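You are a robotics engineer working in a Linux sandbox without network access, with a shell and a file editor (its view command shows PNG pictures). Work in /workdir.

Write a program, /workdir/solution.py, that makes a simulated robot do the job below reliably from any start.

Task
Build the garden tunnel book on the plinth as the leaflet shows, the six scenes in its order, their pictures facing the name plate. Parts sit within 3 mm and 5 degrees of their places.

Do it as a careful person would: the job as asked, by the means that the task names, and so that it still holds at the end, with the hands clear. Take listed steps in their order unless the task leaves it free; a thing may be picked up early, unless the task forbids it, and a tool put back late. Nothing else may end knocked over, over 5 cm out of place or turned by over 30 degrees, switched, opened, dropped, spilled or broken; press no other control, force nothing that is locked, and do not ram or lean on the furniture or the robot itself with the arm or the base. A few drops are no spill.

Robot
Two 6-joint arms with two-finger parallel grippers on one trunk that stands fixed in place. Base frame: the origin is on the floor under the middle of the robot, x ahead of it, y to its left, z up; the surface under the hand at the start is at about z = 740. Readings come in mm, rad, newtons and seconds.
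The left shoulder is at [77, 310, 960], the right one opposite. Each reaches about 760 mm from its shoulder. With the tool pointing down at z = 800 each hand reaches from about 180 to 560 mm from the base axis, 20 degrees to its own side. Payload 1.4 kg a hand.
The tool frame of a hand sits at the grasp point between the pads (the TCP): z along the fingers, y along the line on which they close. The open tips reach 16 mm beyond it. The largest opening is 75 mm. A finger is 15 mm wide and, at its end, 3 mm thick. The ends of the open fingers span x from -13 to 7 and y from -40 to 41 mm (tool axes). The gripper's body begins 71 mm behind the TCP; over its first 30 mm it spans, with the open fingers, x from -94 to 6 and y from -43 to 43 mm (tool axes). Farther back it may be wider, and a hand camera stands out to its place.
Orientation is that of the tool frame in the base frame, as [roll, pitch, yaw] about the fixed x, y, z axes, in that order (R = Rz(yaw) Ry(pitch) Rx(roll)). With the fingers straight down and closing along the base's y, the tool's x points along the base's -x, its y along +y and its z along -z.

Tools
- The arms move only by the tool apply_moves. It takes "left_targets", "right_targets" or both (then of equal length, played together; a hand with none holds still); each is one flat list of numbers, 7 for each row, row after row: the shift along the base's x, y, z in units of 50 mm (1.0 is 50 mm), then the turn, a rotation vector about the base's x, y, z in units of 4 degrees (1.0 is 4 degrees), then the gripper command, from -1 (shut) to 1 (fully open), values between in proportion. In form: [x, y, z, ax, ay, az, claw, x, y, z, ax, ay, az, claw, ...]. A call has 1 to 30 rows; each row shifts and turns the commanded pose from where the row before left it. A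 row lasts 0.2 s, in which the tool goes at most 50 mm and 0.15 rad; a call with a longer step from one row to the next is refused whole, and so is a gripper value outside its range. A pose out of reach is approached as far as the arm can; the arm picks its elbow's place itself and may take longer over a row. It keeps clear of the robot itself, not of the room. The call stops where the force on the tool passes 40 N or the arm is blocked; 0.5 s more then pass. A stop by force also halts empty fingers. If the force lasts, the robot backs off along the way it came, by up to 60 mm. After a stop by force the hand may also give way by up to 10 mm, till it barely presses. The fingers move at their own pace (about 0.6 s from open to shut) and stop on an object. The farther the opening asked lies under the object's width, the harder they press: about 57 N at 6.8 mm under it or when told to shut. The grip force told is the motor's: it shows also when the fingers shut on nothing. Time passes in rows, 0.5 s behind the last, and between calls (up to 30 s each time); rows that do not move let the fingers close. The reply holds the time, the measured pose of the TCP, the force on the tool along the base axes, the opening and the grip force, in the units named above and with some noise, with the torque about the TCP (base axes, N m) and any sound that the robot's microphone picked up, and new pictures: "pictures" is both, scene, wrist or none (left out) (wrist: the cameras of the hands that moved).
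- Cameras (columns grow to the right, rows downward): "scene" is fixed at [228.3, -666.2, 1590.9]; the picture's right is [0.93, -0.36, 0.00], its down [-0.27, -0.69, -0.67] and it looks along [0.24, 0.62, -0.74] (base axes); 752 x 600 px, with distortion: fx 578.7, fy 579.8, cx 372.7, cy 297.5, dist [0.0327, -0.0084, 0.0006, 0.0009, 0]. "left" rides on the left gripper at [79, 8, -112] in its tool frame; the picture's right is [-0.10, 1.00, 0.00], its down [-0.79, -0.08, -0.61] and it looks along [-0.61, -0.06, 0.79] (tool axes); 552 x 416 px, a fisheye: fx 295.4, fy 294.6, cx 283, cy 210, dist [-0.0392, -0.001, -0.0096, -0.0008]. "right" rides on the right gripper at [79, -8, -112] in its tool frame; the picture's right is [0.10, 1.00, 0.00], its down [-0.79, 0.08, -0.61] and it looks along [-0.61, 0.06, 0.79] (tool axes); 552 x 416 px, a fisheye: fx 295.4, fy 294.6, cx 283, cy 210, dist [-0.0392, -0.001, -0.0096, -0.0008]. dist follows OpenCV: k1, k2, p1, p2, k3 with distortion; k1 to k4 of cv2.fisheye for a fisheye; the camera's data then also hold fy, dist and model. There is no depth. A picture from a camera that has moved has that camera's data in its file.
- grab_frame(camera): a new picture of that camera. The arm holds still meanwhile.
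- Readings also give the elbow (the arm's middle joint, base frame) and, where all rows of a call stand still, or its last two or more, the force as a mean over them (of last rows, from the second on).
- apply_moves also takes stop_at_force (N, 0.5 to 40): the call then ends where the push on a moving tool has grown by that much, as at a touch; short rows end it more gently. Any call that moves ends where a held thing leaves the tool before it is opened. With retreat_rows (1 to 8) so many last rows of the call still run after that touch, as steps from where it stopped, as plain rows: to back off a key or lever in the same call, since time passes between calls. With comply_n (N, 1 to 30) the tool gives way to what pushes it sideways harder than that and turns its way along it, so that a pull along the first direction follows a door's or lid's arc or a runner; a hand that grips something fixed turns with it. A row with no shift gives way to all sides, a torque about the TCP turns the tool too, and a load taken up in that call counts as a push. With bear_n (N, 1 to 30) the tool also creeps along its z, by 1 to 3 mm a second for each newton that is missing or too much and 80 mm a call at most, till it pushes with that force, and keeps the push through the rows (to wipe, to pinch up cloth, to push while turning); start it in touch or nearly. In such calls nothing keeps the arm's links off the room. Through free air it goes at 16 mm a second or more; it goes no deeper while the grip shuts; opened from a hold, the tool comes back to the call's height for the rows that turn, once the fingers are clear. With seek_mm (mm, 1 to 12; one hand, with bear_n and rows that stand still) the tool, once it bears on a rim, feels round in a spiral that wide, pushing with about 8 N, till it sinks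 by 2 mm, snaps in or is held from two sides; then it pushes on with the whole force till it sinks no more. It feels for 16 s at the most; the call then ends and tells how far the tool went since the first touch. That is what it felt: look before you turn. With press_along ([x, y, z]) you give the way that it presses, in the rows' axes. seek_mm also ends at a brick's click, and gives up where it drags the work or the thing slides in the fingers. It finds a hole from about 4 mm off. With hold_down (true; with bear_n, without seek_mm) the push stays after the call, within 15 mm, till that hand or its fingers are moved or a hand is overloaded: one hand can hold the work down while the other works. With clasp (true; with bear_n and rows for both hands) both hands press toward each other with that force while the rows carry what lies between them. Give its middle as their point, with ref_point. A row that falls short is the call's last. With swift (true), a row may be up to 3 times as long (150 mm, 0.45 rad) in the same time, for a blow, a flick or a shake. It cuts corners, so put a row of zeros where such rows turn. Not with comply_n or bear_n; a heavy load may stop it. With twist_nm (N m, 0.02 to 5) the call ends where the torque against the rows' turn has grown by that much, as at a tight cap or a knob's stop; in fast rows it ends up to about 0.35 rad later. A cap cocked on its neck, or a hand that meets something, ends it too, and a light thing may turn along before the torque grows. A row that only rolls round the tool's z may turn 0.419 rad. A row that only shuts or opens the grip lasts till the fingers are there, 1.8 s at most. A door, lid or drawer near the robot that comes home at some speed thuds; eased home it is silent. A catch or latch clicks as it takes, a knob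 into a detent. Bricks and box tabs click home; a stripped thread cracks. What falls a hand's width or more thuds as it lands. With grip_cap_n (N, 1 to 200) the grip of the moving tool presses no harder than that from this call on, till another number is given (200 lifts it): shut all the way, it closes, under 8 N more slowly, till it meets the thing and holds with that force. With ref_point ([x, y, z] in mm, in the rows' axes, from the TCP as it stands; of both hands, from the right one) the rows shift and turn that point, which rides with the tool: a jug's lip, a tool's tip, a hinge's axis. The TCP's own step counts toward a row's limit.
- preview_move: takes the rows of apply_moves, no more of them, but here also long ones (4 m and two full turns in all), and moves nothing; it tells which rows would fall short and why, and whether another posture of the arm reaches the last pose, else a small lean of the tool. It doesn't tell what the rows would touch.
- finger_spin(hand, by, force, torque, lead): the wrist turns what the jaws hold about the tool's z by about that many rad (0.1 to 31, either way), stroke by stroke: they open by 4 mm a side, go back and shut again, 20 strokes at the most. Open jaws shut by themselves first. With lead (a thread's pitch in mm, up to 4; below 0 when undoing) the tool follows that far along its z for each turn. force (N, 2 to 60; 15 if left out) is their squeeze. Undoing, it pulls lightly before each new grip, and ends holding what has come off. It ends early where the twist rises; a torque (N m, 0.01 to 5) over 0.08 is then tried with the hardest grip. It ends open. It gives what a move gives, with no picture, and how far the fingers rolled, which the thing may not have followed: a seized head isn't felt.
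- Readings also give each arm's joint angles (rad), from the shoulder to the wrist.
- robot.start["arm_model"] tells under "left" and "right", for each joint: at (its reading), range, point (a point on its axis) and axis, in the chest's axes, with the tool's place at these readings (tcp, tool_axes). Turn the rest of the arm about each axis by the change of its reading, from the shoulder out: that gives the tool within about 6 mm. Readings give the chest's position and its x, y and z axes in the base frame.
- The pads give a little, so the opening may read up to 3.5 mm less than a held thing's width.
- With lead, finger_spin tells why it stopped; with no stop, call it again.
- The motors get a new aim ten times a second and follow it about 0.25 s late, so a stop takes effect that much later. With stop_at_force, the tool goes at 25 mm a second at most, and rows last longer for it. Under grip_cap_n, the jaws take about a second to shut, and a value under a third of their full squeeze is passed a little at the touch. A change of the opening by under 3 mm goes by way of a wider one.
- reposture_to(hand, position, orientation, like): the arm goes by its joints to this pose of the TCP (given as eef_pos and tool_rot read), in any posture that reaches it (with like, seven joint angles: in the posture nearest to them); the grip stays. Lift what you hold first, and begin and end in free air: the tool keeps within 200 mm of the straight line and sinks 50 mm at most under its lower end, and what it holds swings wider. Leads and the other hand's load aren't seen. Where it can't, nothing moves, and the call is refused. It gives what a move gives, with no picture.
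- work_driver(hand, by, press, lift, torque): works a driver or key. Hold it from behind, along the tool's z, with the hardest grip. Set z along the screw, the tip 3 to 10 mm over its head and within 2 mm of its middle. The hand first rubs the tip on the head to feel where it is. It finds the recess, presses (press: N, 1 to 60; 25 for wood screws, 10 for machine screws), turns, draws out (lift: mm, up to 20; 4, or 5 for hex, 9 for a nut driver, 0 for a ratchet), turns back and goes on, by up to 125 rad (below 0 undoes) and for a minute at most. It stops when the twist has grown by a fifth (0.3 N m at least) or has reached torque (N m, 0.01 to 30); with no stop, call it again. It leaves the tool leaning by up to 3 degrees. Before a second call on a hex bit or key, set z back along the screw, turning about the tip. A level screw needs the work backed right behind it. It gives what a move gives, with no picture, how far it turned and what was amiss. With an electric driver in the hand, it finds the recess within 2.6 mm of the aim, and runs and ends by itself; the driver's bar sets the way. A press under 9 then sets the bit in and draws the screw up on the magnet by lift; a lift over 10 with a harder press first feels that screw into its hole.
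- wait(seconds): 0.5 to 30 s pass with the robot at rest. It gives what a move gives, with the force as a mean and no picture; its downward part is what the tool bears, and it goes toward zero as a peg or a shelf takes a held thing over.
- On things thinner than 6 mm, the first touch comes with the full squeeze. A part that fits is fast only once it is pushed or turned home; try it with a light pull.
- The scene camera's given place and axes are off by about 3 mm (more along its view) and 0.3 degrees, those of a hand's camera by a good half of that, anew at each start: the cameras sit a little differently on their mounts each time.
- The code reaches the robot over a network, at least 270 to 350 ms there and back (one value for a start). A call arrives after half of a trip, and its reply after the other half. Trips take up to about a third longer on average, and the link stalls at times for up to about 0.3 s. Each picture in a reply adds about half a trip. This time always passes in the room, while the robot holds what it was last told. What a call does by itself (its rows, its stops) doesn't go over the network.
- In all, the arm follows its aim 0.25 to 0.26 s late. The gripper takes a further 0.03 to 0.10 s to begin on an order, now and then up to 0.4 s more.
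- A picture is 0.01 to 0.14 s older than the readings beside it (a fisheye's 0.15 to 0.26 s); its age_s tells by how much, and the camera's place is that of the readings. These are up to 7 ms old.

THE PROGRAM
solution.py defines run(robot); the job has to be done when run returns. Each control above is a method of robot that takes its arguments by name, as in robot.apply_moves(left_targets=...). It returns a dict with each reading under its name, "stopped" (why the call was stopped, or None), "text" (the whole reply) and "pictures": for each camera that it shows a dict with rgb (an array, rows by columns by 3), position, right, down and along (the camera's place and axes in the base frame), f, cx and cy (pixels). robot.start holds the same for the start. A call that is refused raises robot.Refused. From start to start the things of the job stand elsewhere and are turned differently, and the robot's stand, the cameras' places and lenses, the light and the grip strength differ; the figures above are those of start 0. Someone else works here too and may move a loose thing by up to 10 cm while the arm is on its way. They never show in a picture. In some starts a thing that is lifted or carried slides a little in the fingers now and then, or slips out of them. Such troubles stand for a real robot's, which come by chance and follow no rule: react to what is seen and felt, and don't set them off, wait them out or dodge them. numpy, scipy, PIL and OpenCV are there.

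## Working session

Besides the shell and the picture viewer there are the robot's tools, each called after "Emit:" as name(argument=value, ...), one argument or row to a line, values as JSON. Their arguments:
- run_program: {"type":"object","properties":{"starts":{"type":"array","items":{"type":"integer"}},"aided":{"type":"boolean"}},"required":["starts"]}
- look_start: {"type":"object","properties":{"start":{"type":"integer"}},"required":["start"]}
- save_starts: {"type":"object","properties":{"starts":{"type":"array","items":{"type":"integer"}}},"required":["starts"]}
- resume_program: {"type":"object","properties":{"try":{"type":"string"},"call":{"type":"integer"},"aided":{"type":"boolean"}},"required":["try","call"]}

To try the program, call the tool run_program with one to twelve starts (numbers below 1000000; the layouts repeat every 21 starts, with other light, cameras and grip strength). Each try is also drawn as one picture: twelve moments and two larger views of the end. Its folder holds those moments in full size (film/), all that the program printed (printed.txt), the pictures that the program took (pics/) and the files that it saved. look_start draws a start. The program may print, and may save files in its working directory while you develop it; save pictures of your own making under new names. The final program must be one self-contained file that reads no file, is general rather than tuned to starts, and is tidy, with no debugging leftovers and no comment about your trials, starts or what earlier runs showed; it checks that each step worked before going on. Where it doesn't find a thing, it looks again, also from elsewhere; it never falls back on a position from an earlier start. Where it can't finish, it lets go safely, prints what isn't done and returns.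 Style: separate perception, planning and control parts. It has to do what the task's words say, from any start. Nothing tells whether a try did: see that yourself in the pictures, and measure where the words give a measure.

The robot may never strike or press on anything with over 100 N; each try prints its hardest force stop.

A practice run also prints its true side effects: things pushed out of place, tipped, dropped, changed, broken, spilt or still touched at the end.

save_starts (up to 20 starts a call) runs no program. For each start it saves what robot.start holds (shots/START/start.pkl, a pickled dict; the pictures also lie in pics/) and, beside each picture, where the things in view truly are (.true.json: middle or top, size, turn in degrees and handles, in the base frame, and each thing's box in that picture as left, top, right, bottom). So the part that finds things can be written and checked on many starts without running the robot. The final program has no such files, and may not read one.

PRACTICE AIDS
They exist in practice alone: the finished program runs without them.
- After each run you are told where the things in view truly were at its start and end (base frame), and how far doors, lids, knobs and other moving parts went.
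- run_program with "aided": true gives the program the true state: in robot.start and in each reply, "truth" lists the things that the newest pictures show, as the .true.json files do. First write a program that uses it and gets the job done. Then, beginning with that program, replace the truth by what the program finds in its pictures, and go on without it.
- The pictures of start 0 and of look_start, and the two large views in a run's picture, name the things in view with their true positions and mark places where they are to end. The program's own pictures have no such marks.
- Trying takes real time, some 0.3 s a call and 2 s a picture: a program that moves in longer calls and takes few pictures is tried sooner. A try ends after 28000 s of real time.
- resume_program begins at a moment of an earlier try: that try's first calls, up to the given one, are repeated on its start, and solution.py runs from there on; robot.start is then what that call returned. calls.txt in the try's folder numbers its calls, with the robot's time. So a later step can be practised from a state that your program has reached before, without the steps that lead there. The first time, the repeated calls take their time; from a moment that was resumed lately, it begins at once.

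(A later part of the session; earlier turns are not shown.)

```bash
cd /workdir; cat src/c_perception.py
```

```text
# ---------------------------------------------------------------- perception: pictures and edges

def tone(rgb):
    """Brightness and two hues as logarithms: their steps do not depend on the light."""
    log = np.log(np.asarray(rgb, np.float32) + 12)
    red, green, blue = log[..., 0], log[..., 1], log[..., 2]
    return np.stack([(red + green + blue) / 3, 2 * (red - green), 1.5 * ((red + green) / 2 - blue)], -1)


class Picture:
    """A picture of a hand's fisheye camera."""
    RADIUS = 283

    def __init__(self, data):
        self.rgb = data["rgb"].astype(np.float32)
        self.focal = np.array([data["f"], data["fy"]])
        self.centre = np.array([data["cx"], data["cy"]])
        self.dist = np.array(data["dist"], float)
        axes = np.transpose([data["right"], data["down"], data["along"]])
        self.pose = frame(Rotation.from_matrix(axes).as_matrix(), data["position"])

    def stretch(self, angle):
        square, k = np.minimum(angle, 1.3) ** 2, self.dist
        return 1 + square * (k[0] + square * (k[1] + square * (k[2] + square * k[3])))

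    def project(self, points):
        off = np.hypot(points[..., 0], points[..., 1]) + 1e-9
        angle = np.arctan2(off, points[..., 2])
        return points[..., :2] * (angle * self.stretch(angle) / off)[..., None] * self.focal + self.centre

    def rays(self, pixels):
        flat = (pixels - self.centre) / self.focal
        off = angle = np.linalg.norm(flat, axis=-1, keepdims=True) + 1e-9
        for _ in range(6):
            angle = off / self.stretch(angle)
        return np.concatenate([flat * np.sin(angle) / off, np.cos(angle)], -1)

    def shows(self, pixels):
        size = self.rgb.shape[1::-1]
        inside = ((pixels > 3) & (pixels < np.subtract(size, 4))).all(-1)
        return inside & (np.linalg.norm(pixels - self.centre, axis=-1) < self.RADIUS)

    def sample(self, pixels):
        pixels = pixels.astype(np.float32)
        return cv2.remap(self.rgb, pixels[..., 0], pixels[..., 1], cv2.INTER_LINEAR,
                         borderMode=cv2.BORDER_REPLICATE)

    def edges(self, pixels, normals, steps, reach):
        """Along each normal: where edges lie, and how well each matches the expected step of tone."""
        offsets = np.arange(-reach - 2, reach + 2.01, 0.5)
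        lines = pixels[:, None] + offsets[:, None] * normals[:, None]
        aside = (normals[:, ::-1] * (1, -1))[:, None]
        profile = sum(self.sample(lines + k * aside) for k in (-1, 0, 1)) / 3
        tones = tone(profile)
        change = tones[:, 4:] - tones[:, :-4]
        size = np.linalg.norm(steps, axis=1, keepdims=True)
        match = np.einsum("nsc,nc->ns", change, steps / size)
        likeness = match / (np.linalg.norm(change, axis=2) + 0.02)
        slope = np.linalg.norm(profile[:, 4:] - profile[:, :-4], axis=2) * (match > 0)
        before, here, after = slope[:, :-2], slope[:, 1:-1], slope[:, 2:]
        fine = np.clip(0.25 * (after - before) / np.maximum(2 * here - after - before, 1e-6), -0.5, 0.5)
        quality = np.clip((match - 0.04) / (0.35 * size), 0, 1) * np.clip((likeness - 0.3) / 0.4, 0, 1)
        return offsets[3:-3] + fine, quality[:, 1:-1] * ((here > before) & (here >= after))


class Shape:
    """A solid made of convex pieces, with points along its edges."""
    SPACING = 2.5

    def __init__(self, pieces, back=None):
        self.hulls = [np.array(vertices, float) for _, vertices in pieces]
        every = np.concatenate(self.hulls)
        self.low, self.high = every.min(0) - 0.1, every.max(0) + 0.1
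        self.middle = (self.low + self.high) / 2
        planes, points, tangents = [], [], []
        self.tags = []  # DEV
        for vertices in self.hulls:
            hull = ConvexHull(vertices)
            planes.append(np.unique(hull.equations.round(6) + 0.0, axis=0))
            for (face, corner), other in np.ndenumerate(hull.neighbors):
                if other > face and hull.equations[face, :3] @ hull.equations[other, :3] < 0.9999:
                    a, b = vertices[np.delete(hull.simplices[face], corner)]
                    length = np.linalg.norm(b - a)
                    count = round(length / self.SPACING)
                    points += [a + (b - a) * (k + 0.5) / count for k in range(count)]
                    tangents += [(b - a) / length] * count
                    self.tags += [(len(planes) - 1, *np.delete(hull.simplices[face], corner), (k + .5) / count) for k in range(count)]  # DEV
        most = max(map(len, planes))
        self.planes = np.array([np.resize(p, (most, 4)) for p in planes], np.float32)
        self.points, self.tangents = np.array(points), np.array(tangents)
        self.vertices = every[ConvexHull(every).vertices]
        self.colours = np.array([[COLOURS[colour]] * most for colour, _ in pieces], np.float32)
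        if back:
            self.colours[self.planes[..., 1] > 0.9] = COLOURS[back]

    def cast(self, origin, rays):
        """The rays that hit, with depth, colour and normal of each hit."""
        with np.errstate(divide="ignore", invalid="ignore"):
            a, b = (self.low - origin) / rays, (self.high - origin) / rays
            near = np.flatnonzero(np.maximum(np.minimum(a, b).max(1), 0) < np.maximum(a, b).min(1))
            normals = self.planes[..., :3]
            slope = normals.transpose(1, 0, 2) @ rays[near].T.astype(np.float32)
            depth = -(normals @ origin.astype(np.float32) + self.planes[..., 3]).T[..., None] / slope
        entries = np.where(slope < 0, depth, -np.inf)
        entry, leave = entries.max(0), np.where(slope >= 0, depth, np.inf).min(0)
        entry = np.where((entry < leave) & (entry > 0), entry, np.inf)
        hit = np.flatnonzero(np.isfinite(entry.min(0)))
        piece = entry[:, hit].argmin(0)
        face = entries[:, piece, hit].argmax(0)
        return near[hit], entry[piece, hit], self.colours[piece, face], normals[piece, face]

    def clearance(self, points):
        """About how far each point lies outside the solid."""
        return (self.planes[..., :3] @ points.T + self.planes[..., 3:]).max(1).min(0)


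def cast(solids, camera, rays):
    """Depth and expected colour along a camera's rays; solids are pairs of shape and pose."""
    depth = (TABLE - 5 - camera[2, 3]) / np.minimum(rays @ camera[2, :3], -1e-6)
    colour = np.tile(np.float32(COLOURS["table"]), (len(rays), 1))
    for shape, pose in solids:
        local = inv(pose) @ camera
        index, far, paint, normal = shape.cast(local[:3, 3], rays @ local[:3, :3].T)
        front = far < depth[index]
        shade = 0.5 + 0.5 * np.clip(normal[front] @ pose[2, :3], -0.3, 1)
        depth[index[front]], colour[index[front]] = far[front], paint[front] * shade[:, None]
    return depth, colour


def visible_edges(picture, camera, solids, shape, pose):
    """Indices of a shape's edge points that should show, and the step of tone across each."""
    local = inv(camera) @ pose
    points = apply(local, shape.points)
    pixels = picture.project(points)
    index = np.flatnonzero(picture.shows(pixels))
    far = np.linalg.norm(points[index], axis=1)
    index = index[cast(solids, camera, points[index] / far[:, None])[0] > far - 0.4]
    along = picture.project(points[index] + shape.tangents[index] @ local[:3, :3].T) - pixels[index]
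    normals = along[:, ::-1] * (-1, 1) / (np.linalg.norm(along, axis=1, keepdims=True) + 1e-9)
    beside = np.concatenate([pixels[index] + k * normals for k in (-1.6, -0.4, 0.4, 1.6)])
    tones = tone(cast(solids, camera, picture.rays(beside))[1]).reshape(4, -1, 3)
    steps = tones[2] - tones[1]
    size = np.linalg.norm(steps, axis=1)
    clean = (size > 0.2) & (np.linalg.norm(tones[3] - tones[0] - steps, axis=1) < 0.5 * size)
    return index[clean], steps[clean]


class Outline:
    """One body's visible edge points in one picture, and the edges found near them."""

    def __init__(self, body, picture, camera, solids, mask):
        self.body, self.picture = body, picture
        pose = body.pose()
        index, steps = visible_edges(picture, camera, solids, body.shape, pose)
        pixels = picture.project(apply(inv(camera) @ pose, body.shape.points[index]))
        free = ~mask[pixels[:, 1].astype(int), pixels[:, 0].astype(int)] | isinstance(body, Finger)
        self.index, self.steps = index[free], steps[free]

    def search(self, camera, spread, limit):
        """Looks for edges as far as the uncertainty of the body's pose, or the limit in pixels, allows."""
        shape, picture = self.body.shape, self.picture
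        local = inv(camera) @ self.body.pose()
        own = shape.points[self.index]
        points = apply(local, own)
        self.pixels = picture.project(points)
        moves = np.stack([picture.project(points + 0.01 * axis) - self.pixels for axis in local[:3, :3].T], 1) / 0.01
        along = np.einsum("nc,ncp->np", shape.tangents[self.index], moves)
        length = np.linalg.norm(along, axis=1) + 1e-9
        self.normals = along[:, ::-1] * (-1, 1) / length[:, None]
        across = np.einsum("ncp,np->nc", moves, self.normals)
        self.slopes = np.c_[across, np.radians(np.cross(own - shape.middle, across))]
        self.share = np.minimum(length, 1)
        self.width = np.clip(np.sqrt(((self.slopes @ spread) * self.slopes).sum(1)), 0.6, limit)
        self.places, self.quality = picture.edges(self.pixels, self.normals, self.steps,
                                                  int(2.5 * self.width.max() + 2))

    def match(self, motion):
        """Information on the body's pose from the edges nearest to where a small motion puts it."""
        expected = self.slopes @ motion
        nearness = np.exp(-0.5 * ((self.places - expected[:, None]) / (1.5 * self.width[:, None])) ** 2)
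        best = np.arange(len(expected)), (self.quality * nearness).argmax(1)
        found, quality = self.places[best], self.quality[best]
        miss = found - expected
        self.hits = (np.abs(miss) < 1) & (quality > 0.3)
        self.score = self.share @ self.hits / self.share.sum()
        self.found, self.expected, self.good = found, expected, quality  # DEV
        weight = quality * self.share / (1 + (miss / self.width) ** 2) ** 2 / (2 * self.width) ** 2
        return (self.slopes.T * weight) @ self.slopes, (self.slopes.T * weight) @ found


class Scan:
    """A picture laid flat on a floor. Slides a thing's expected colours over it to find the thing."""
    CELL = 4.0
    LEAFLET = 715   # beyond this x stands the leaflet, as pale as a wall
    LOW, HIGH = np.array([130, -680]), np.array([780, 680])

    def __init__(self, picture, camera, solids, mask, floor):
        self.camera, self.level = camera, floor + 12
        self.cells, rays = self.grid(self.LOW, self.HIGH)
        pixels = picture.project(rays)
        self.valid = picture.shows(pixels) & (rays @ camera[2, :3] < -0.35)
        columns, rows = pixels[self.valid].astype(int).T
        depth, colours = cast(solids, camera, rays[self.valid])
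        known = np.zeros_like(self.cells)
        known[self.valid] = colours
        self.valid[self.valid] = ~mask[rows, columns] & (
            camera[2, 3] + depth * (rays[self.valid] @ camera[2, :3]) < floor + 35)
        seen = cv2.blur(picture.sample(pixels), (2, 2)) / 2 + picture.sample(pixels) / 2
        bare = self.valid & (known == COLOURS["table"]).all(-1) & (np.abs(self.cells[..., 0] - 430) < 230)
        self.tones = tone(seen * COLOURS["table"] / (np.median(seen[bare], axis=0) if bare.any() else 128))
        self.explained = self.likeness(known)
        self.gains = {}

    def grid(self, low, high):
        xs, ys = (np.arange(a, b + 0.1, self.CELL) for a, b in zip(low, high))
        cells = np.stack(np.broadcast_arrays(xs[:, None], ys, self.level), -1)
        rays = apply(inv(self.camera), cells)
        return cells, rays / np.linalg.norm(rays, axis=-1, keepdims=True)

    def likeness(self, colour):
        expected = tone(colour)
        spread = np.float32([0.45, 0.11, 0.13]) + 0.2 * np.abs(expected - tone(COLOURS["table"]))
        return np.exp(-0.5 * (((self.tones - expected) / spread) ** 2).sum(-1)) * self.valid

    def gain(self, colour):
        """For each cell: how much better a colour explains it than the known things do."""
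        if colour not in self.gains:
            self.gains[colour] = self.likeness(colour) - self.explained
        return self.gains[colour]

    def cover(self, colour, points, normals):
        """How much a plate explains in each of its poses, given its points and its normal in each."""
        gain = np.max([self.gain(tuple(shade * np.array(colour))) for shade in (0.65, 1)], axis=0)
        gain = np.pad((gain - 0.25 * self.valid) * (self.cells[..., 0] < self.LEAFLET), 1)
        rays = points - self.camera[:3, 3]
        flat = self.camera[:2, 3] + rays[..., :2] * (self.level - self.camera[2, 3]) / np.minimum(rays[..., 2:], -1)
        cells = np.clip((flat - self.LOW) / self.CELL + 1.5, 0, np.subtract(gain.shape, 1)).astype(int)
        far = np.linalg.norm(rays, axis=-1)
        facing = np.abs(np.einsum("npc,nc->np", rays, normals)) / far
        return (gain[cells[..., 0], cells[..., 1]] * (facing + 0.12) * (300 / far) ** 2).mean(1)

    def merits(self, group, pose):
        """For the group moved to each cell: the share of its area that explains the picture better."""
        points = np.concatenate([apply(pose @ local, shape.vertices) for shape, local in group])
        eye = self.camera[:3, 3]
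        flat = eye + (points - eye) * (eye[2] - self.level) / np.maximum(eye[2] - points[:, 2:], 60)
        half = (np.abs(flat - pose[:3, 3]).max(0)[:2] // self.CELL + 4) * self.CELL
        cells, rays = self.grid(pose[:2, 3] - half, pose[:2, 3] + half)
        colours = cast([(shape, pose @ local) for shape, local in group], self.camera, rays.reshape(-1, 3))[1]
        hit = (colours != COLOURS["table"]).any(1).reshape(cells.shape[:2])
        ring = cv2.dilate(hit.astype(np.uint8), np.ones((5, 5), np.uint8)) > hit
        layers = [(self.explained - 0.7 * self.valid, ring)]
        palette, index = np.unique((colours // 12 + 0.5) * 12, axis=0, return_inverse=True)
        for k, colour in enumerate(map(tuple, palette)):
            area = hit & (index.reshape(hit.shape) == k)
            if area.sum() > 0.015 * hit.sum():
                layers.append((self.gain(colour), area))
        return sum(cv2.filter2D(gain.astype(np.float32), -1, area.astype(np.float32), borderType=cv2.BORDER_CONSTANT)
                   for gain, area in layers) / max(hit.sum(), 1)

    def best(self, group, pose, yaws, radius):
        """Merit and pose of the best match, with the pose turned by each yaw and shifted by up to a radius."""
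        near = np.linalg.norm(self.cells[..., :2] - pose[:2, 3], axis=-1) < radius
        found = []
        for yaw in yaws:
            turned = frame(turn(z=yaw)[:3, :3] @ pose[:3, :3], pose[:3, 3])
            merits = np.where(near, self.merits(group, turned), -1)
            cell = np.unravel_index(merits.argmax(), merits.shape)
            found.append((merits[cell], shift(*self.cells[cell][:2] - pose[:2, 3]) @ turned))
        return max(found, key=lambda match: match[0])

    def nearby(self, group, pose):
        """Merit and pose of a group that may have been pushed away from a pose."""
        _, pose = self.best(group, pose, range(-90, 90, 10), 140)
        return self.best(group, pose, range(-9, 10, 3), 50)

    def anywhere(self, group):
        """Merit and pose of a group, whose first shape is about alike when turned round, anywhere in view."""
        spots = self.cells[self.valid][:, :2]
        middle = np.average(spots, 0, np.linalg.norm(spots - self.camera[:2, 3], axis=1) ** -2)
        _, pose = self.best(group[:1], shift(*middle, TABLE), range(0, 180, 9), np.inf)
        _, pose = self.best(group, pose, range(0, 360, 90), 100)
        return self.best(group, pose, range(-12, 13, 3), 50)


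def tumbled(scans, wall, spot):
    """Merit and rough pose of a wall that has fallen near a spot: random poses are bred to fit all scans."""
    grid = np.array(corners((0,), range(-49, 50, 7), range(1, 100, 7)))
    plate = grid[wall.clearance(grid) < 0] * (0, 1, 1) - wall.middle * (0, 1, 1)
    dice = np.random.default_rng(len(scans))
    places = dice.normal((*spot, TABLE + 30), (70, 70, 15), (12000, 3))
    turns = Rotation.from_quat(dice.normal(size=(len(places), 4)))
    for spread, kept in zip(np.geomspace(14, 1, 16), np.geomspace(300, 20, 16).astype(int)):
        rots = turns.as_matrix()
        points = places[:, None] + plate @ rots.transpose(0, 2, 1)
        merits = np.mean([scan.cover(COLOURS["wall"], points, rots[..., 0]) for scan in scans], axis=0)
        lowest = points[..., 2].min(1) - TABLE
        merits -= 0.01 * np.abs(lowest - np.clip(lowest, 3, 35))
        best = np.argsort(-merits)[:kept]
        found = merits[best[0]], frame(rots[best[0]], places[best[0]]) @ shift(*-wall.middle)
        parents = np.repeat(best, 2000 // kept)
        moves = dice.normal(0, spread, (len(parents), 6)) * dice.uniform(0, 1, (len(parents), 1))
        places = places[parents] + moves[:, :3]
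        turns = Rotation.from_rotvec(1.5 * moves[:, 3:], degrees=True) * turns[parents]
    return found
```

```bash
cd /workdir; cat src/d_world.py
```

```text
# ---------------------------------------------------------------- perception: the estimate

class Body:
    """A rigid thing whose pose is estimated relative to what carries it."""

    def __init__(self, world, name, shape=None):
        self.world, self.name, self.shape = world, name, shape
        self.rows = world.add_rows(np.zeros(6))
        self.parent = self.anchor = self.pivot = None
        self.lost = True

    def put(self, parent, local, doubt, pivot=np.eye(4)):
        """Starts the body's estimate anew; the doubt is about the axes of its pivot."""
        self.parent, self.anchor, self.pivot, self.lost = parent, local @ pivot, inv(pivot), False
        self.world.reset(self.rows, doubt)

    def forget(self):
        """Marks the body as missing; its pose stays the one that it had last."""
        self.put(None, self.pose(), np.zeros(6))
        self.lost = True

    def local(self):
        return self.anchor @ step(self.world.state[self.rows]) @ self.pivot

    def pose(self):
        return self.parent.pose() @ self.local() if self.parent else self.local()

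    def root(self):
        """The thing that carries this one and stands on the table or is held."""
        return self.parent.root() if isinstance(self.parent, Body) else self

    def found(self):
        return not self.root().lost

    def outer(self):
        return apply(self.pose(), self.shape.vertices)

    def motions(self):
        """How each number of the estimate moves the body."""
        if not self.parent:
            motions, carrier = np.zeros((6, len(self.world.state))), np.eye(4)
        else:
            motions, carrier = self.parent.motions(), self.parent.pose()
        motions[:, self.rows] += adjoint(carrier @ self.anchor @ shift(*self.world.state[self.rows][:3]))
        return motions


class Finger(Body):
    pass


class Hand:
    """A tool's true pose: its reading, corrected for the errors of the arm's foot, joints and links.
    The joints' errors turn the tool everywhere, but hardly shift it in the middle of its work."""
    OFFSET, SAG, STRETCH = [1, 1, 1.3, 3, 2.5, 2.5], [0.7] * 3, [1.0] * 3
    PLAY = np.array([0.08, 0.08, 0.08, 0.12, 0.12, 0.15])

    def __init__(self, world, side, start):
        self.world, self.side = world, side
        self.arm = Arm(start["arm_model"][side], np.array(start["chest position"]))
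        middle = shift(500, 0.75 * self.arm.base[1], 800)
        joints = self.arm.solve(middle @ DOWN)[0]
        _, points, axes = self.arm.chain(joints)
        self.usual_loads = self.arm.loads(joints)
        self.usual_shifts = np.radians(np.cross(axes, middle[:3, 3] - points)).T
        self.foot = Body(world, side + " foot")
        self.foot.put(None, middle, (3, 3, 3, 0.6, 0.6, 0.6))
        self.rows = world.add_rows(np.r_[self.OFFSET, self.PLAY, self.SAG, self.STRETCH])
        self.shape = Shape(palm_pieces())
        self.fingers = [Finger(world, side + " finger", Shape(finger_pieces(sign))) for sign in (-1, 1)]
        self.reading = self.joints = self.opening = self.known = None
        self.read(start)
        self.camera = Body(world, side + " camera")
        self.camera.put(self, inv(self.reading) @ Picture(start["pictures"][side]).pose, (1.5, 1.5, 1.5, 0.2, 0.2, 0.2))

    def read(self, reply):
        joints = np.array(reply[self.side + "_joint angles"])[Arm.MOVING]
        if self.joints is not None:
            self.world.fade(self.rows[6:12], np.exp(-np.sqrt(np.abs(joints - self.joints).max() / 0.5)), self.PLAY)
        rot = Rotation.from_euler("xyz", reply[self.side + "_tool_rot"]).as_matrix()
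        self.joints, self.reading, self.known = joints, frame(rot, reply[self.side + "_eef_pos"]), None
        self.opening = reply[self.side + "_opening"]
        for finger, sign in zip(self.fingers, (-1, 1)):
            finger.put(self, shift(y=sign * self.opening / 2), (0.2, 0.4, 0.2, 0.1, 0.1, 0.1))

    def correct(self, reading, joints):
        """The true pose for a reading, and how the arm's errors move it."""
        errors = self.world.state[self.rows]
        loads = self.arm.loads(joints) - self.usual_loads
        angles = errors[:6] + errors[6:12] + np.r_[0, loads * errors[12:15], 0, 0]
        bent, points, axes = self.arm.chain(joints + np.radians(angles))
        links = np.diff(points[1:5], axis=0)
        links /= np.linalg.norm(links, axis=1, keepdims=True)
        moved = errors[15:] @ links - self.usual_shifts @ errors[:6]
        turns = np.r_[np.radians(np.cross(points + moved, axes)).T, axes.T]
        motions = np.c_[turns, turns, turns[:, 1:4] * loads, np.r_[links.T, np.zeros((3, 3))]]
        motions[:3, :6] -= self.usual_shifts
        foot = self.foot.pose() @ inv(self.foot.anchor)
        return foot @ shift(*moved) @ bent @ inv(self.arm.chain(joints)[0]) @ reading, adjoint(foot) @ motions

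    def current(self):
        if self.known is None or self.known[0] is not self.world.state:
            self.known = self.world.state, self.correct(self.reading, self.joints)
        return self.known[1]

    def pose(self):
        return self.current()[0]

    def motions(self):
        motions = self.foot.motions()
        motions[:, self.rows] = self.current()[1]
        return motions

    def reading_for(self, pose):
        """The reading at which the tool truly has this pose."""
        reading = pose
        for _ in range(3):
            reading = reading @ inv(self.correct(reading, self.arm.solve(reading)[0])[0]) @ pose
        return reading


class World:
    """A Kalman filter over the arms' errors and all things' poses."""
    MISFIT = np.array([0.15, 0.15, 0.15, 0.15, 0.15, 0.15])
    LIMITS = (14, 10, 7, 5, 3.3, 2.2, 1.4, 0.9, 0.6)

    def __init__(self, start):
        self.state, self.spread = np.zeros(0), np.zeros((0, 0))
        self.hands = {side: Hand(self, side, start) for side in SIDES}
        self.things = {name: Body(self, name, shape) for name, shape in kit().items()}
        for holders in BOARDS.values():
            for name in holders:
                self.stand(self.things[name])

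    def stand(self, part, lean=0):
        """Starts anew on a part that stands in its holder, where a thin one can lean either way."""
        board, holder = self.holder(part)
        doubt = (1.5, 1, 0.4, 0.3, 1, 0.5) if part.name in WALLS else (1, 0.5, 0.4, 1 if lean else 3.5, 0.3, 0.6)
        part.put(board, holder @ turn(x=lean), doubt)

    def holder(self, part):
        """The board that a part comes on and its place there; none for a thing that comes on the table."""
        return next(((self.things[board], shift(*holders[part.name], HOLDER_FLOOR))
                     for board, holders in BOARDS.items() if part.name in holders), None)

    def jostle(self, body):
        """Allows for what a touch may have done to a thing on the table and to the parts in its holders."""
        if not body.parent:
            self.loosen(body, (2.5, 2.5, 0, 0, 0, 0.8))
        if body.name in BOARDS:
            for part in self.riders(body):
                self.stand(part)

    def other(self, hand):
        return self.hands[SIDES[hand.side == "left"]]

    def add_rows(self, doubt):
        rows = len(self.state) + np.arange(len(doubt))
        self.state, self.spread = np.pad(self.state, (0, len(rows))), np.pad(self.spread, (0, len(rows)))
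        self.reset(rows, doubt)
        return rows

    def fade(self, rows, kept, doubt):
        """Keeps only a share of what is known about these rows."""
        self.state = self.state.copy()
        self.state[rows] *= kept
        self.spread[rows] *= kept
        self.spread[:, rows] *= kept
        self.spread[rows, rows] += (1 - kept ** 2) * np.square(doubt)

    def reset(self, rows, doubt):
        self.fade(rows, 0, doubt)

    def loosen(self, body, doubt):
        self.spread[body.rows, body.rows] += np.square(doubt)

    def placed(self):
        return [body for body in self.things.values() if body.found()]

    def missing(self):
        return [body for body in self.things.values() if body.lost]

    def held(self, hand):
        return next((body for body in self.things.values() if body.parent is hand), None)

    def riders(self, body):
        return [rider for thing in self.things.values() if thing.parent is body
                for rider in [thing] + self.riders(thing)]

    def solids(self, spared=()):
        hands = list(self.hands.values())
        bodies = self.placed() + hands + hands[0].fingers + hands[1].fingers
        return [(body.shape, body.pose()) for body in bodies if body not in spared]

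    def save(self):
        places = {body: (body.parent, body.anchor, body.pivot, body.lost) for body in self.things.values()}
        return self.state.copy(), self.spread.copy(), places

    def restore(self, saved):
        self.state, self.spread = saved[0].copy(), saved[1].copy()
        for body, place in saved[2].items():
            body.parent, body.anchor, body.pivot, body.lost = place

    def mask(self, hand, picture):
        """The pixels that the camera's own gripper may cover."""
        mask = np.zeros(picture.rgb.shape[:2], np.uint8)
        view = inv(hand.camera.pose())
        for body in hand.fingers + [hand]:
            pixels = picture.project(apply(view @ body.pose(), body.shape.points))
            cv2.fillConvexPoly(mask, cv2.convexHull(pixels.round().astype(np.int32)), 1)
        return cv2.dilate(mask, np.ones((5, 5), np.uint8)) > 0

    def relative(self, bodies, viewer):
        """How the estimate moves each body, about its own middle, relative to the viewer."""
        own = viewer.motions()
        return np.concatenate([adjoint(inv(body.pose() @ shift(*body.shape.middle))) @ (body.motions() - own)
                               for body in bodies])

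    def outlines(self, hand, picture, bodies):
        camera, solids, mask = hand.camera.pose(), self.solids(), self.mask(hand, picture)
        found = [Outline(body, picture, camera, solids, mask) for body in bodies]
        return [outline for outline in found if len(outline.index) > 8]

    def observe(self, hand, picture, bodies):
        """Fits the bodies' edges to a picture, coarse to fine. Returns the outline of each body in view."""
        prior, outlines, moved, widest = self.state, [], np.inf, np.inf
        for limit in self.LIMITS:
            if limit > 1.5 * widest:
                continue
            if moved > 0.7:
                outlines, moved = self.outlines(hand, picture, bodies), 0
            if not outlines:
                self.state = prior
                return {}
            links = self.relative([outline.body for outline in outlines], hand.camera)
            spread = links @ self.spread @ links.T + np.diag(np.tile(self.MISFIT ** 2, len(outlines)))
            blocks = [slice(6 * k, 6 * k + 6) for k in range(len(outlines))]
            for outline, block in zip(outlines, blocks):
                outline.search(hand.camera.pose(), spread[block, block], limit)
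            widest = max(outline.width.max() for outline in outlines)
            before, motion = links @ (self.state - prior), np.zeros(len(spread))
            info, pull = np.zeros_like(spread), np.zeros(len(spread))
            for _ in range(5):
                for outline, block in zip(outlines, blocks):
                    info[block, block], pull[block] = outline.match(motion[block])
                    if limit < 1 and outline.score < 0.3:
                        info[block, block], pull[block] = 0, 0
                gain = np.linalg.inv(np.eye(len(spread)) + info @ spread)
                change = gain @ (pull + info @ before)
                motion = spread @ change - before
            self.state = prior + self.spread @ links.T @ change
            moved += max(np.abs(outline.slopes @ motion[block]).max() for outline, block in zip(outlines, blocks))
        shared = links @ self.spread
        self.spread = self.spread - shared.T @ gain @ info @ shared
        self.spread = (self.spread + self.spread.T) / 2
        return {outline.body: outline for outline in outlines}

    def survey(self, hand, picture):
        """Fits all that should be in view. Returns the outline of each body."""
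        return self.observe(hand, picture, self.placed() + ([] if self.held(hand) else hand.fingers))

    def group(self, body):
        """The shapes of a thing and of all that it carries, with their poses relative to it."""
        def local(thing):
            return np.eye(4) if thing is body else local(thing.parent) @ thing.local()
        return [(thing.shape, local(thing)) for thing in [body] + self.riders(body)]

    def scan(self, hand, picture, spared=(), floor=TABLE):
        return Scan(picture, hand.camera.pose(), self.solids(spared), self.mask(hand, picture), floor)

    def set_down(self, body, pose, doubt=100):
        """Starts anew on a thing that stands on the table. Only the roof can lie askew, on a board's edge."""
        high, askew = (4, 4) if body.name == "roof" else (0.1, 0.05)
        height = BOARD_TOP / 2 if body.name == "roof" else 0
        body.put(None, shift(z=height) @ level(pose), (doubt, doubt, high, askew, askew, min(doubt, 20)))

    def confirm(self, hand, picture, body, guess, least):
        """Keeps a guess at a missing body's place only if enough of its edges show and bear it out."""
        saved = self.save()
        guess()
        outlines = self.observe(hand, picture, [body] + self.riders(body))
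        note("  fit", scores(outlines), unstep(body.pose()))  # DEV
        if extent(outlines, [body]) < least or support(outlines, [body]) < 0.55:
            self.restore(saved)

    def discover(self, hand, picture):
        """Searches a picture for the missing things that stand on the table, the clearest first."""
        missing = [body for body in self.missing() if not self.holder(body)]
        while missing:
            scan = self.scan(hand, picture)
            merit, pose, body = max(((*scan.anywhere(self.group(body)), body) for body in missing),
                                    key=lambda match: match[0])
            note("discover", body.name, merit, unstep(pose))  # DEV
            if merit < 0.2:
                return
            if body.name == "plinth" and body.anchor is not None and gap(pose, body.pose())[1] > 90:
                pose = pose @ turn(z=180)   # from above, its two ends look alike
            missing.remove(body)
            self.confirm(hand, picture, body, functools.partial(self.set_down, body, pose), 150)

    def discover_on_book(self, hand, picture, roof):
        """Searches for a roof that lies askew on the walls."""
        top = self.things["plinth"].pose() @ shift(z=108)
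        merit, pose = self.scan(hand, picture, floor=top[2, 3]).nearby(self.group(roof), top)
        note("on book", merit, unstep(pose))  # DEV
        if merit > 0.2:
            self.confirm(hand, picture, roof, functools.partial(roof.put, None, pose, (20, 20, 8, 8, 8, 10)), 150)

    def discover_fallen(self, hand, picture, wall, scans, spot):
        """Searches for a wall that lies or leans anywhere. Its edges tell which way round it is."""
        merit, rough = tumbled(scans, wall.shape, spot)
        note("tumbled", merit, apply(rough, wall.shape.middle), rough[:3, 0])  # DEV
        if merit < 0.08:
            return
        saved, middle, fits = self.save(), shift(*wall.shape.middle), []
        for flip, roll in itertools.product((0, 180), range(0, 360, 90)):
            wall.put(None, rough @ middle @ turn(z=flip) @ turn(x=roll) @ inv(middle), np.full(6, 8), middle)
            outlines = self.observe(hand, picture, [wall])
            fits.append((extent(outlines, [wall]) * (support(outlines, [wall]) - 0.4), wall.pose()))
            note("   way", flip, roll, scores(outlines))  # DEV
            self.restore(saved)
        _, pose = max(fits, key=lambda fit: fit[0])
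        self.confirm(hand, picture, wall, functools.partial(wall.put, None, pose, np.full(6, 4), middle), 100)

    def guesses(self, hand, picture, body):
        """The ways in which a body may have moved unseen, each as a change of the estimate."""
        def pushed():
            scan = self.scan(hand, picture, [body] + self.riders(body))
            self.set_down(body, scan.nearby(self.group(body), body.pose())[1])

        if not body.parent:
            return [lambda: self.loosen(body, np.full(6, 8))] if body.name in WALLS else [pushed]
        if isinstance(body.parent, Hand):
            return [lambda: self.loosen(body, (8, 0.5, 8, 2, 12, 1))]
        if body.parent.name in BOARDS:
            return [lambda: self.stand(body, 4), lambda: self.stand(body, -4)]
        return [lambda: self.loosen(body, (3, 3, 6, 3, 3, 2))]

    def track(self, hand, picture, *things):
        """Fits a picture. Where one of the things or its carrier fits badly, tries whether it has moved.
        Returns the outline of each body in view."""
        prior = self.save()
        outlines = self.survey(hand, picture)
        for thing in dict.fromkeys([thing.root() for thing in things] + list(things)):
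            bodies = [thing] + self.riders(thing)
            for guess in self.guesses(hand, picture, thing):
                length, share = extent(outlines, bodies), support(outlines, bodies)
                if length < 30 or share > 0.5:
                    break
                fitted = self.save()
                self.restore(prior)
                guess()
                changed = self.save()
                others = self.survey(hand, picture)
                better = support(others, bodies)
                note("   second guess", thing.name, length, share, extent(others, bodies), better)  # DEV
                if better > 0.5 and better * extent(others, bodies) > 1.3 * share * length + 10:
                    prior, outlines = changed, others
                else:
                    self.restore(fitted)
        note("   look", hand.side[0], things[0].name, scores(outlines))  # DEV
        return outlines

    def plate_side(self, hand, picture):
        """The sign of y at the plinth's end that bears the name plate; 0 if no end is in plain view."""
        camera, pose = hand.camera.pose(), self.things["plinth"].pose()
        eye = apply(inv(pose), camera[:3, 3])
        side = np.sign(eye[1])
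        spots = np.array(corners(range(-66, 67, 4), (side * 60.5,), (18, 21)))
        points = apply(inv(camera) @ pose, spots)
        far, pixels = np.linalg.norm(points, axis=1), picture.project(points)
        slant = (abs(eye[1]) - 60) / far.mean()
        if slant < 0.3 or not picture.shows(pixels).all():
            return 0
        columns, rows = pixels.astype(int).T
        free = ~self.mask(hand, picture)[rows, columns] & (cast(self.solids(), camera, points / far[:, None])[0] > far - 3)
        if free.mean() < 0.8:
            return 0
        tones, off = tone(picture.sample(pixels[None])[0]), np.abs(spots[:, 0])
        contrast = np.median(tones[free & (off < 27)], 0) - np.median(tones[free & (off > 33)], 0)
        note("plate", side, slant, contrast)  # DEV
        self.contrast = side, slant, contrast  # DEV
        brassy = contrast @ (1, -0.5, 1)
        return side if brassy > 0.45 else -side if brassy < 0.2 else 0


def extent(outlines, bodies):
    """How many points along the bodies' edges a picture should show."""
    return sum(outlines[body].share.sum() for body in bodies if body in outlines)


def support(outlines, bodies):
    """The share of the bodies' visible edges that a picture bears out."""
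    hits = sum(outlines[body].share @ outlines[body].hits for body in bodies if body in outlines)
    return hits / max(extent(outlines, bodies), 1)
```

```bash
cd /workdir; cat src/f_planning.py src/g_control.py
```

```text
# ---------------------------------------------------------------- planning: grips and seats

TIP = 15.0     # from the tool's grasp point to the fingertips
EMPTY = 0.4    # fingers that are nearer to each other hold nothing
ROOM = 0.04    # the least distance of a joint from its limit


@dataclasses.dataclass(eq=False)
class Handle:
    """Where fingertips take a thing: x lies along the pads, y across them, and they come down along z."""
    pose: np.ndarray
    width: float
    below: float                       # how far it lies under the thing's top
    play: float                        # the gap on either side as the fingers come
    squeeze: float = 30                # N
    tilts: range = range(-15, 36, 5)   # how the hand may tilt about y
    leans: range = range(25)           # how the thing may be tipped about x

    @property
    def opening(self):
        return self.width + 2 * self.play

    def tool(self, flip, tilt):
        return self.pose @ turn(z=flip) @ turn(y=-tilt) @ DOWN @ shift(z=-TIP)

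    def fits(self, opening):
        return max(EMPTY, self.width - 3.5) < opening < self.width + 2.5


RIMS = [Handle(shift(x, 0, 17) @ turn(z=90), 17, 9, 2.8, squeeze=200) for x in both(65.5)]
TAB = Handle(shift(z=89) @ turn(z=90), 8, 11, 8)   # holds a wall that has slid down in the fingers


def tab_ends(angle):
    """The narrow sides of a wall's tab, for fingers that come at an angle and rest on the wall's top."""
    slope = np.sin(np.radians(angle))
    pose = shift(-3 * slope, 0, 90.3 + 6.3 * abs(slope)) @ turn(y=angle)
    return Handle(pose, 40, 10, 8, squeeze=200, tilts=range(1), leans=range(1))


def handles_of(part):
    if part.name in SCENES:
        return [Handle(shift(z=58), 2.2, 16, 9)]
    if part.name == "crest":
        return [Handle(shift(z=28), 4, 19, 10)]
    if part.name == "roof":
        return [Handle(shift(z=11.5), 24, 11, 12)]
    fallen = [] if part.parent else [tab_ends(angle) for angle in range(-70, 71, 5)]
    return [Handle(shift(3.5, 0, 72) @ turn(z=90), 15, 28, 8)] + fallen


class Seat:
    """Where a part belongs. Its mouth is the pose at which the part begins to enter, between its guides."""

    def __init__(self, carrier, local, depth, guides=(), slack=1.3):
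        self.carrier, self.local, self.depth, self.guides, self.slack = carrier, local, depth, guides, slack

    def mouth(self):
        pose = (self.carrier.pose() if self.carrier else np.eye(4)) @ self.local @ shift(z=self.depth)
        if self.guides:
            a, b = (apply(inv(pose) @ body.pose(), point) for body, point in self.guides)
            pose = pose @ shift(*(a + b)[:2] / 2) @ turn(z=np.degrees(np.arctan((a - b)[1] / (a - b)[0])))
        return pose

    def pose(self):
        return self.mouth() @ shift(z=-self.depth)

    def offset(self, part):
        """How far the part's foot is off sideways, and how high it is above the mouth."""
        foot = part.shape.vertices[part.shape.vertices[:, 2] < 0.1]
        offsets = apply(inv(self.mouth()) @ part.pose(), foot) - foot
        return float(np.abs(offsets[:, :2]).max()), float(offsets[:, 2].mean())

    def holds(self, part):
        if part.parent is not self.carrier:
            return False
        off, above = self.offset(part)
        return off < self.slack + 1.5 and above + self.depth < self.slack + 1.2


def seats_of(world, name):
    things = world.things
    plinth = things["plinth"]
    walls = [things[wall] for wall in WALLS if things[wall].parent is plinth and wall != name]
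    if name in SCENES:
        y = 40 - 16 * SCENES.index(name)
        guides = [(wall, (4, y * np.sign(wall.local()[1, 1]), 88)) for wall in walls]
        return [Seat(plinth, shift(0, y, 26), 76, guides)]
    if name == "roof":
        guides = [(wall, (0, 0, 98)) for wall in walls]
        return [Seat(plinth, shift(z=102) @ turn(z=yaw), 10, guides) for yaw in (0, 180)]
    if name == "crest":
        roof = things["roof"]
        return [Seat(roof, turn(z=0 if roof.local()[0, 0] > 0 else 180) @ shift(z=6), 16, slack=0.8)]
    slots = [turn(z=yaw) @ shift(-53, 0, 12) for yaw in (0, 180)]
    return [Seat(plinth, slot, 14) for slot in slots if all(gap(slot, wall.local())[0] > 50 for wall in walls)]


def seated(world, part):
    return part.root().name == "plinth" and any(seat.holds(part) for seat in seats_of(world, part.name))


class Grip:
    """A hand's way to hold a handle."""

    def __init__(self, hand, handle, flip, tilt, seat=None):
        self.hand, self.handle, self.flip, self.tilt, self.seat = hand, handle, flip, tilt, seat
        self.name = "%s flip %d tilt %d" % (hand.side, flip, tilt)  # DEV

    @property
    def held(self):
        """The tool's pose on the thing."""
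        return self.handle.tool(self.flip, self.tilt)

    def tipped(self, pose):
        """A thing's pose, tipped about its foot as far as the arm's reach demands; the angle; the joints' room."""
        def tip(lean):
            return pose @ step(np.r_[0, 0, 0, lean * self.handle.pose[:3, 0]])

        way = max((-1, 1), key=lambda sign: self.hand.arm.room(tip(5 * sign) @ self.held))
        for lean in self.handle.leans:
            tool = tip(way * lean) @ self.held
            room = room_at(self.hand, tool, shift(z=10) @ tool)
            if room > ROOM or room < -1.5:
                break
        return tip(way * lean), lean, room

    def settled(self, part):
        """The part's pose in the hand, once the pads have shut on it where it stands."""
        axes = frame(self.handle.pose[:3, :3])
        off = unstep(inv(axes) @ self.held @ inv(self.hand.pose()) @ part.pose() @ axes)
        return inv(self.held) @ axes @ step(off * (1, 0, 1, 0, 1, 0)) @ inv(axes)

    def reaches(self, seat, slant):
        """Whether the hand can bring its part into a seat, tipped by no more than a slant."""
        _, lean, room = self.tipped(seat.mouth())
        return lean <= slant and room > ROOM and room_at(self.hand, seat.pose() @ self.held) > 0


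def room_at(hand, *poses):
    """How far the joints stay from their limits at these poses, both truly and as they are read."""
    return hand.arm.room(*poses, *map(hand.reading_for, poses))


def hand_points(hand, opening):
    """Points on the gripper and its camera, in the tool's frame."""
    fingers = [finger.shape.points[::3] + (0, sign * opening / 2, 0) for finger, sign in zip(hand.fingers, (-1, 1))]
    lens = hand.camera.anchor[:3, 3] + corners((-10, 22), both(15), (-25, 6))
    return np.concatenate(fingers + [hand.shape.points[::3], lens])


def distance_to(bodies, points):
    """About how far points stay from the bodies, up to 40 mm."""
    least = 40
    for body in bodies:
        local = apply(inv(body.pose()), points)
        local = local[((local > body.shape.low - 40) & (local < body.shape.high + 40)).all(1)]
        if len(local):
            least = min(least, body.shape.clearance(local).min())
    return least


def clearance(world, points, spared=()):
    """How far points stay from the table and from all things but the spared ones."""
    return min(points[:, 2].min() - TABLE, distance_to([body for body in world.placed() if body not in spared], points))


def plan_grip(world, part, seats):
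    """The easiest way to take a part and bring it to one of its seats."""
    pose, options = part.pose(), []
    ways = [(handle, tilt) for handle in handles_of(part) if (pose @ handle.pose)[2, 2] > 0.6 for tilt in handle.tilts]
    for hand, flip, (handle, tilt) in itertools.product(world.hands.values(), (0, 180), ways):
        grip = Grip(hand, handle, flip, tilt)
        taken, lean, room = grip.tipped(pose)
        if room < ROOM or clearance(world, apply(taken @ grip.held, hand_points(hand, handle.opening)), [part]) < 2:
            continue
        for seat in seats:
            low = seat.pose() @ grip.held
            if room_at(hand, low) < ROOM or clearance(world, apply(low, hand_points(hand, handle.width + 7)), [part]) < 1.5:
                continue
            _, slant, far = grip.tipped(seat.mouth())
            if slant <= 5 and far > ROOM:
                cost = abs(tilt - 8) / 10 + (lean + slant) / 2 + 10 * max(0, 0.15 - room) + 10 * max(0, 0.25 - far)
                options.append((cost - 2 * handle.pose[2, 2], Grip(hand, handle, flip, tilt, seat)))
    return cheapest(options)


def cheapest(options):
    return min(options, key=lambda option: option[0], default=(0, None))[1]


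# ---------------------------------------------------------------- planning: the plinth's place

REACH = 400.0   # from an arm's foot: here its wrist can turn the two walls to face each other


def askew(world, pose):
    """By how much a pose of the plinth is turned from the line on which the walls are brought."""
    board = world.things["wall board"].pose()[:3, 3]
    base = min((hand.arm.base for hand in world.hands.values()), key=lambda base: np.linalg.norm(board - base))
    return (heading(pose) - np.degrees(np.arctan2(pose[1, 3] - base[1], pose[0, 3] - base[0])) + 90) % 180 - 90


def within_reach(world):
    pose = world.things["plinth"].pose()
    return abs(askew(world, pose)) < 9 and all(
        abs(np.linalg.norm(pose[:2, 3] - hand.arm.base[:2]) - REACH) < 30 for hand in world.hands.values())


def swept(body, poses):
    """Points round the body's foot at each of these poses."""
    foot = body.shape.points[body.shape.points[:, 2] < 2][::2] * (1, 1, 0) + (0, 0, BOARD_TOP / 2)
    return np.concatenate([apply(pose, foot) for pose in poses])


def plan_slide(world):
    """Poses through which the plinth slides to where both arms reach it, clear of the boards."""
    plinth, options = world.things["plinth"], []
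    start, base = plinth.pose(), world.hands["left"].arm.base
    ideal = base[0] + np.sqrt(REACH ** 2 - base[1] ** 2)
    for x, y, late in itertools.product((0, -12, 12), (0, -12, 12, -24, 24), (1, 2, 3)):
        way = (ideal + x, y) - start[:2, 3]
        yaw = -askew(world, shift(*way) @ start)
        path = [shift(share * way[0], share ** late * way[1]) @ start @ turn(z=share ** late * yaw)
                for share in np.linspace(0, 1, 13)[1:]]
        board, roof = (distance_to([world.things[name] for name in names], swept(plinth, path[2:]))
                       for names in (BOARDS, ["roof"]))
        options.append((np.hypot(x, y) + late + 4 * max(0, 25 - board) + 2 * max(0, 25 - max(roof, 0)), path))
    return cheapest(options)


def plan_drag(world, path):
    """The grip on the plinth's rim that gets farthest along a path, and the poses that it gets to."""
    plinth, options = world.things["plinth"], []
    for hand, rim, flip, tilt in itertools.product(world.hands.values(), RIMS, (0, 180), range(-10, 31, 5)):
        tool, points = rim.tool(flip, tilt), hand_points(hand, rim.opening)
        room, count = room_at(hand, shift(z=12) @ plinth.pose() @ tool), -1
        for pose in [plinth.pose()] + path:
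            here = room_at(hand, pose @ tool)
            if min(here, room) < ROOM or clearance(world, apply(pose @ tool, points), [plinth]) < 5:
                break
            room, count = min(room, here), count + 1
        if count > 1:
            cost = abs(tilt) / 10 + 10 * max(0, 0.3 - room) - 10 * count
            options.append((cost, (Grip(hand, rim, flip, tilt), path[:count])))
    return cheapest(options) or (None, [])


def free_seats(world, part, path):
    """Places on the table, near a part, at which it is out of the way of the plinth's path and of all else."""
    others = [body for body in world.placed() if body is not part]
    lane = swept(world.things["plinth"], path)
    poses = [shift(x, y, TABLE) @ turn(z=heading(part.pose()) + yaw)
             for x, y, yaw in itertools.product((320, 360), range(-320, 321, 40), (0, 90))]
    poses = [pose for pose in poses if distance_to(others, swept(part, [pose])) > 15
             and np.linalg.norm(lane - pose[:3, 3], axis=1).min() > 130]
    return [Seat(None, pose, 0, slack=8) for pose in sorted(poses, key=lambda pose: gap(pose, part.pose())[0])[:8]]


# ---------------------------------------------------------------- planning: paths and views

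RUNG = 12.0    # the step in which hands rise and sink
APART = 12.0   # the least distance between the arms on their ways
TIPS = np.array([[0, 0, TIP]])
UP = np.array([0, 0, 1.0])


def rise(hand, pose, load, height, way=UP):
    """Poses that lift the tool until its load is above a height. The hand leans as its reach demands."""
    middle = apply(pose, (load.min(0) + load.max(0)) / 2)
    out = apply(pose, Arm.WRIST)[:2] - hand.arm.base[:2]
    axis = np.array([out[1], -out[0], 0]) / np.linalg.norm(out)
    path, lean = [], 0

    def rung(angle):
        return shift(*middle) @ step(np.r_[RUNG * len(path) * way, angle * axis]) @ shift(*-middle) @ pose

    while not path or apply(path[-1], load)[:, 2].min() < height:
        angles = lean + np.array(sorted(range(50, -51, -1), key=abs))
        lean = next((angle for angle in angles if room_at(hand, rung(angle)) > ROOM), lean)
        path.append(rung(lean))
    return path


def ladder(hand, pose, far, way=UP):
    """Poses from one upward, until the fingertips have gone that far."""
    return rise(hand, pose, TIPS, apply(pose, TIPS)[0, 2] + (far - 0.5) * way[2], way)


def bridge(hand, start, goal, load):
    """Poses between two others, by way of the joints, on which the load keeps its height."""
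    a, b = hand.arm.solve(start)[0], hand.arm.solve(goal)[0]
    count = int(np.abs(b - a).max() / 0.05) + 1
    floor = min(apply(pose, load)[:, 2].min() for pose in (start, goal))
    path = [hand.arm.chain(a + (b - a) * k / count)[0] for k in range(1, count)]
    return [shift(z=max(0, floor - apply(pose, load)[:, 2].min())) @ pose for pose in path]


def route(world, hand, goal):
    """Three legs of poses that take the tool up, over all things and down to a pose."""
    part = world.held(hand)
    load = np.array(corners(both(7), both(hand.opening / 2 + 3), (TIP,)))
    if part:
        load = apply(part.local(), part.shape.vertices)
    tops = [body.outer()[:, 2].max() for body in world.placed() if not isinstance(body.parent, Hand)]
    height = 20 + (max(tops) if not world.missing() else TABLE + 150)
    up, down = rise(hand, hand.pose(), load, height), rise(hand, goal, load, height)
    return [up[1:], bridge(hand, up[-1], down[-1], load) + down[-1:], down[-2::-1]]


def rest_pose(hand):
    return shift(280, 1.2 * hand.arm.base[1], 950) @ DOWN


def arm_balls(hand, pose):
    """Centres and radii of balls that cover a hand and its forearm."""
    joints = hand.arm.chain(hand.arm.solve(pose)[0])[1]
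    own = apply(pose, [(-10, 0, -15), (-45, 0, -85), (-45, 0, -150), (25, 0, -135), (85, 0, -122)])
    return np.r_[own, np.linspace(joints[2], joints[3], 5), joints[4:5]], np.r_[40, 65, 45, 25, 25, [50] * 6]


def arms_apart(hand, pose, other, other_pose):
    (a, a_radii), (b, b_radii) = arm_balls(hand, pose), arm_balls(other, other_pose)
    return (np.linalg.norm(a[:, None] - b, axis=2) - a_radii[:, None] - b_radii).min()


def leeway(world, hand, goal):
    """How far a hand's route to a pose stays from the other arm."""
    other = world.other(hand)
    return min(arms_apart(hand, pose, other, other.pose()) for leg in route(world, hand, goal) for pose in leg)


def view_pose(target, yaw, pitch, distance, aim):
    """A tool pose whose camera sees the target by an angle off the fingers' direction."""
    pose = turn(z=yaw) @ turn(y=-pitch) @ DOWN
    ray = np.array([-np.sin(np.radians(aim)), 0, np.cos(np.radians(aim))])
    return shift(*target) @ pose @ shift(*-(distance * ray + (79, 0, -112)))


def plan_overview(hand, spot, yaw):
    """Where a hand looks down on a spot of the table as steeply as it can; the yaw counts toward the other hand."""
    for pitch, distance in itertools.product(range(0, 41, 5), (350, 320)):
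        pose = view_pose((*spot, TABLE), -yaw * np.sign(hand.arm.base[1]), pitch, distance, 17)
        if room_at(hand, pose) > 0.1:
            return pose
    return None


def plan_watch(world, hand, target, facing, tools):
    """Where a hand has a good view of a face while the other hand takes these poses."""
    options = []
    for yaw, pitch, distance in itertools.product(range(10, 131, 15), (45, 35, 25), (280, 310, 340, 380)):
        pose = view_pose(target, -yaw * np.sign(hand.arm.base[1]), pitch, distance, 22)
        ray = (target - apply(pose, (79, 0, -112))) / distance
        options.append((min(abs(ray @ facing), 0.7) - distance / 500, len(options), pose))
    for _, _, pose in sorted(options, reverse=True):
        if (room_at(hand, pose) > 0.1 and min(arms_apart(hand, pose, world.other(hand), tool) for tool in tools) > 25
                and clearance(world, apply(pose, hand_points(hand, 75))) > 30 and leeway(world, hand, pose) > APART):
            return pose
    return None


# ---------------------------------------------------------------- control: moving the hands

class Trouble(Exception):
    """A step has not worked."""


def change(a, b):
    """The shift and turn from one pose to another, in the base's axes."""
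    return np.r_[b[:3, 3] - a[:3, 3], Rotation.from_matrix(b[:3, :3] @ a[:3, :3].T).as_rotvec(degrees=True)]


class Driver:
    """Moves the hands to true poses and hands the readings on to the estimate."""
    ROW_MM, ROW_DEG, OPEN = 40.0, 7.5, 75.0

    def __init__(self, robot, world):
        self.robot, self.world = robot, world
        self.jaws = {side: self.OPEN for side in SIDES}
        self.lag = {side: np.zeros(6) for side in SIDES}

    def call(self, control, **arguments):
        try:
            return control(**arguments)
        except self.robot.Refused as refusal:
            raise Trouble(f"the robot has refused: {refusal}") from None

    def play(self, hand, readings, rest=1, **options):
        """Sends the steps along these readings, and then rows that stand still."""
        goals = [hand.reading] + readings
        goals += goals[-1:] * rest
        steps = [change(a, b) for a, b in zip(goals, goals[1:])]
        rows = [[*six[:3] / 50, *six[3:] / 4, 2 * self.jaws[hand.side] / self.OPEN - 1] for six in steps]
        for first in range(0, len(rows), 30):
            goal = goals[min(first + 30, len(rows))]
            targets = {hand.side + "_targets": np.ravel(rows[first:first + 30]).tolist()}
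            reply = self.call(self.robot.apply_moves, **targets, **options)
            for each in self.world.hands.values():
                each.read(reply)
            remark(reply, hand, goal)  # DEV
            if reply["stopped"]:
                self.lag[hand.side] = np.zeros(6)
                raise Trouble(f"the {hand.side} arm has stopped: {reply['stopped']}")
            if gap(hand.reading, goal)[0] > 45:
                raise Trouble(f"the {hand.side} hand has not got to its place")
        self.lag[hand.side] += change(hand.reading, goals[-1])

    def follow(self, hand, *legs):
        """Plays the legs of a path with as few rows as keep close to it, pausing at the end of each."""
        rows = [hand.reading]
        for leg in filter(None, legs):
            fine = rows[-1:]
            for reading in map(hand.reading_for, leg):
                start = fine[-1]
                far, angle = gap(start, reading)
                count = int(max(far / self.ROW_MM, angle / self.ROW_DEG) * 4) + 1
                fine += [blend(start, reading, (k + 1) / count) for k in range(count)]
            for here, after in zip(fine[1:], fine[2:]):
                far, angle = gap(rows[-1], after)
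                bend = gap(rows[-1], here)[0] + gap(here, after)[0] - far
                if far > self.ROW_MM or angle > self.ROW_DEG or bend > 0.7:
                    rows.append(here)
            rows += fine[-1:] * 2
        self.play(hand, rows[1:], rest=0)

    def glide(self, hand, poses, pace, **options):
        """Moves the tool in straight lines through true poses, by so many mm a row."""
        rows = [hand.reading]
        for pose in poses:
            start, goal = rows[-1], hand.reading_for(pose)
            far, angle = gap(start, goal)
            count = int(max(far / pace, angle / 2.5)) + 1
            rows += [blend(start, goal, (k + 1) / count) for k in range(count)]
        self.play(hand, rows[1:], **options)

    def lift(self, hand, far):
        path = ladder(hand, hand.pose(), far)[1:]
        try:
            self.follow(hand, path)
        except Trouble:   # a finger that brushes what it has let go of ends the move
            if self.world.held(hand):
                raise
            self.follow(hand, path[-1:])

    def park(self, hand):
        if gap(hand.pose(), rest_pose(hand))[0] > 40:
            self.follow(hand, *route(self.world, hand, rest_pose(hand)))

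    def make_way(self, hand):
        """Parks a hand; first the other one, if that is in its way."""
        other = self.world.other(hand)
        if leeway(self.world, hand, rest_pose(hand)) < min(0, leeway(self.world, other, rest_pose(other))):
            self.park(other)
        self.park(hand)

    def travel(self, hand, pose, opening=None, legs=3):
        """Takes the tool up, over all things and down to a pose; the other hand makes way if it has to.
        The jaws change only when they are up."""
        if leeway(self.world, hand, pose) < APART:
            self.make_way(self.world.other(hand))
        path = route(self.world, hand, pose)[:legs]
        if opening is not None and opening != self.jaws[hand.side]:
            self.follow(hand, path.pop(0))
            self.jaws[hand.side] = opening
        self.follow(hand, *path)

    def set_jaws(self, hand, opening, **options):
        self.jaws[hand.side] = opening
        self.play(hand, [], rest=2, **options)
        self.lag[hand.side] = np.zeros(6)

    def relax(self, hand, sink):
        """Takes back the pull that the soft joints have built up since the jaws were set, and sinks a little."""
        back, pose = shift(z=-sink) @ step(-self.lag[hand.side]), hand.pose()
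        self.follow(hand, [frame(back[:3, :3] @ pose[:3, :3], pose[:3, 3] + back[:3, 3])])

    def snap(self, hand):
        return Picture(self.call(self.robot.grab_frame, camera=hand.side)["pictures"][hand.side])
```

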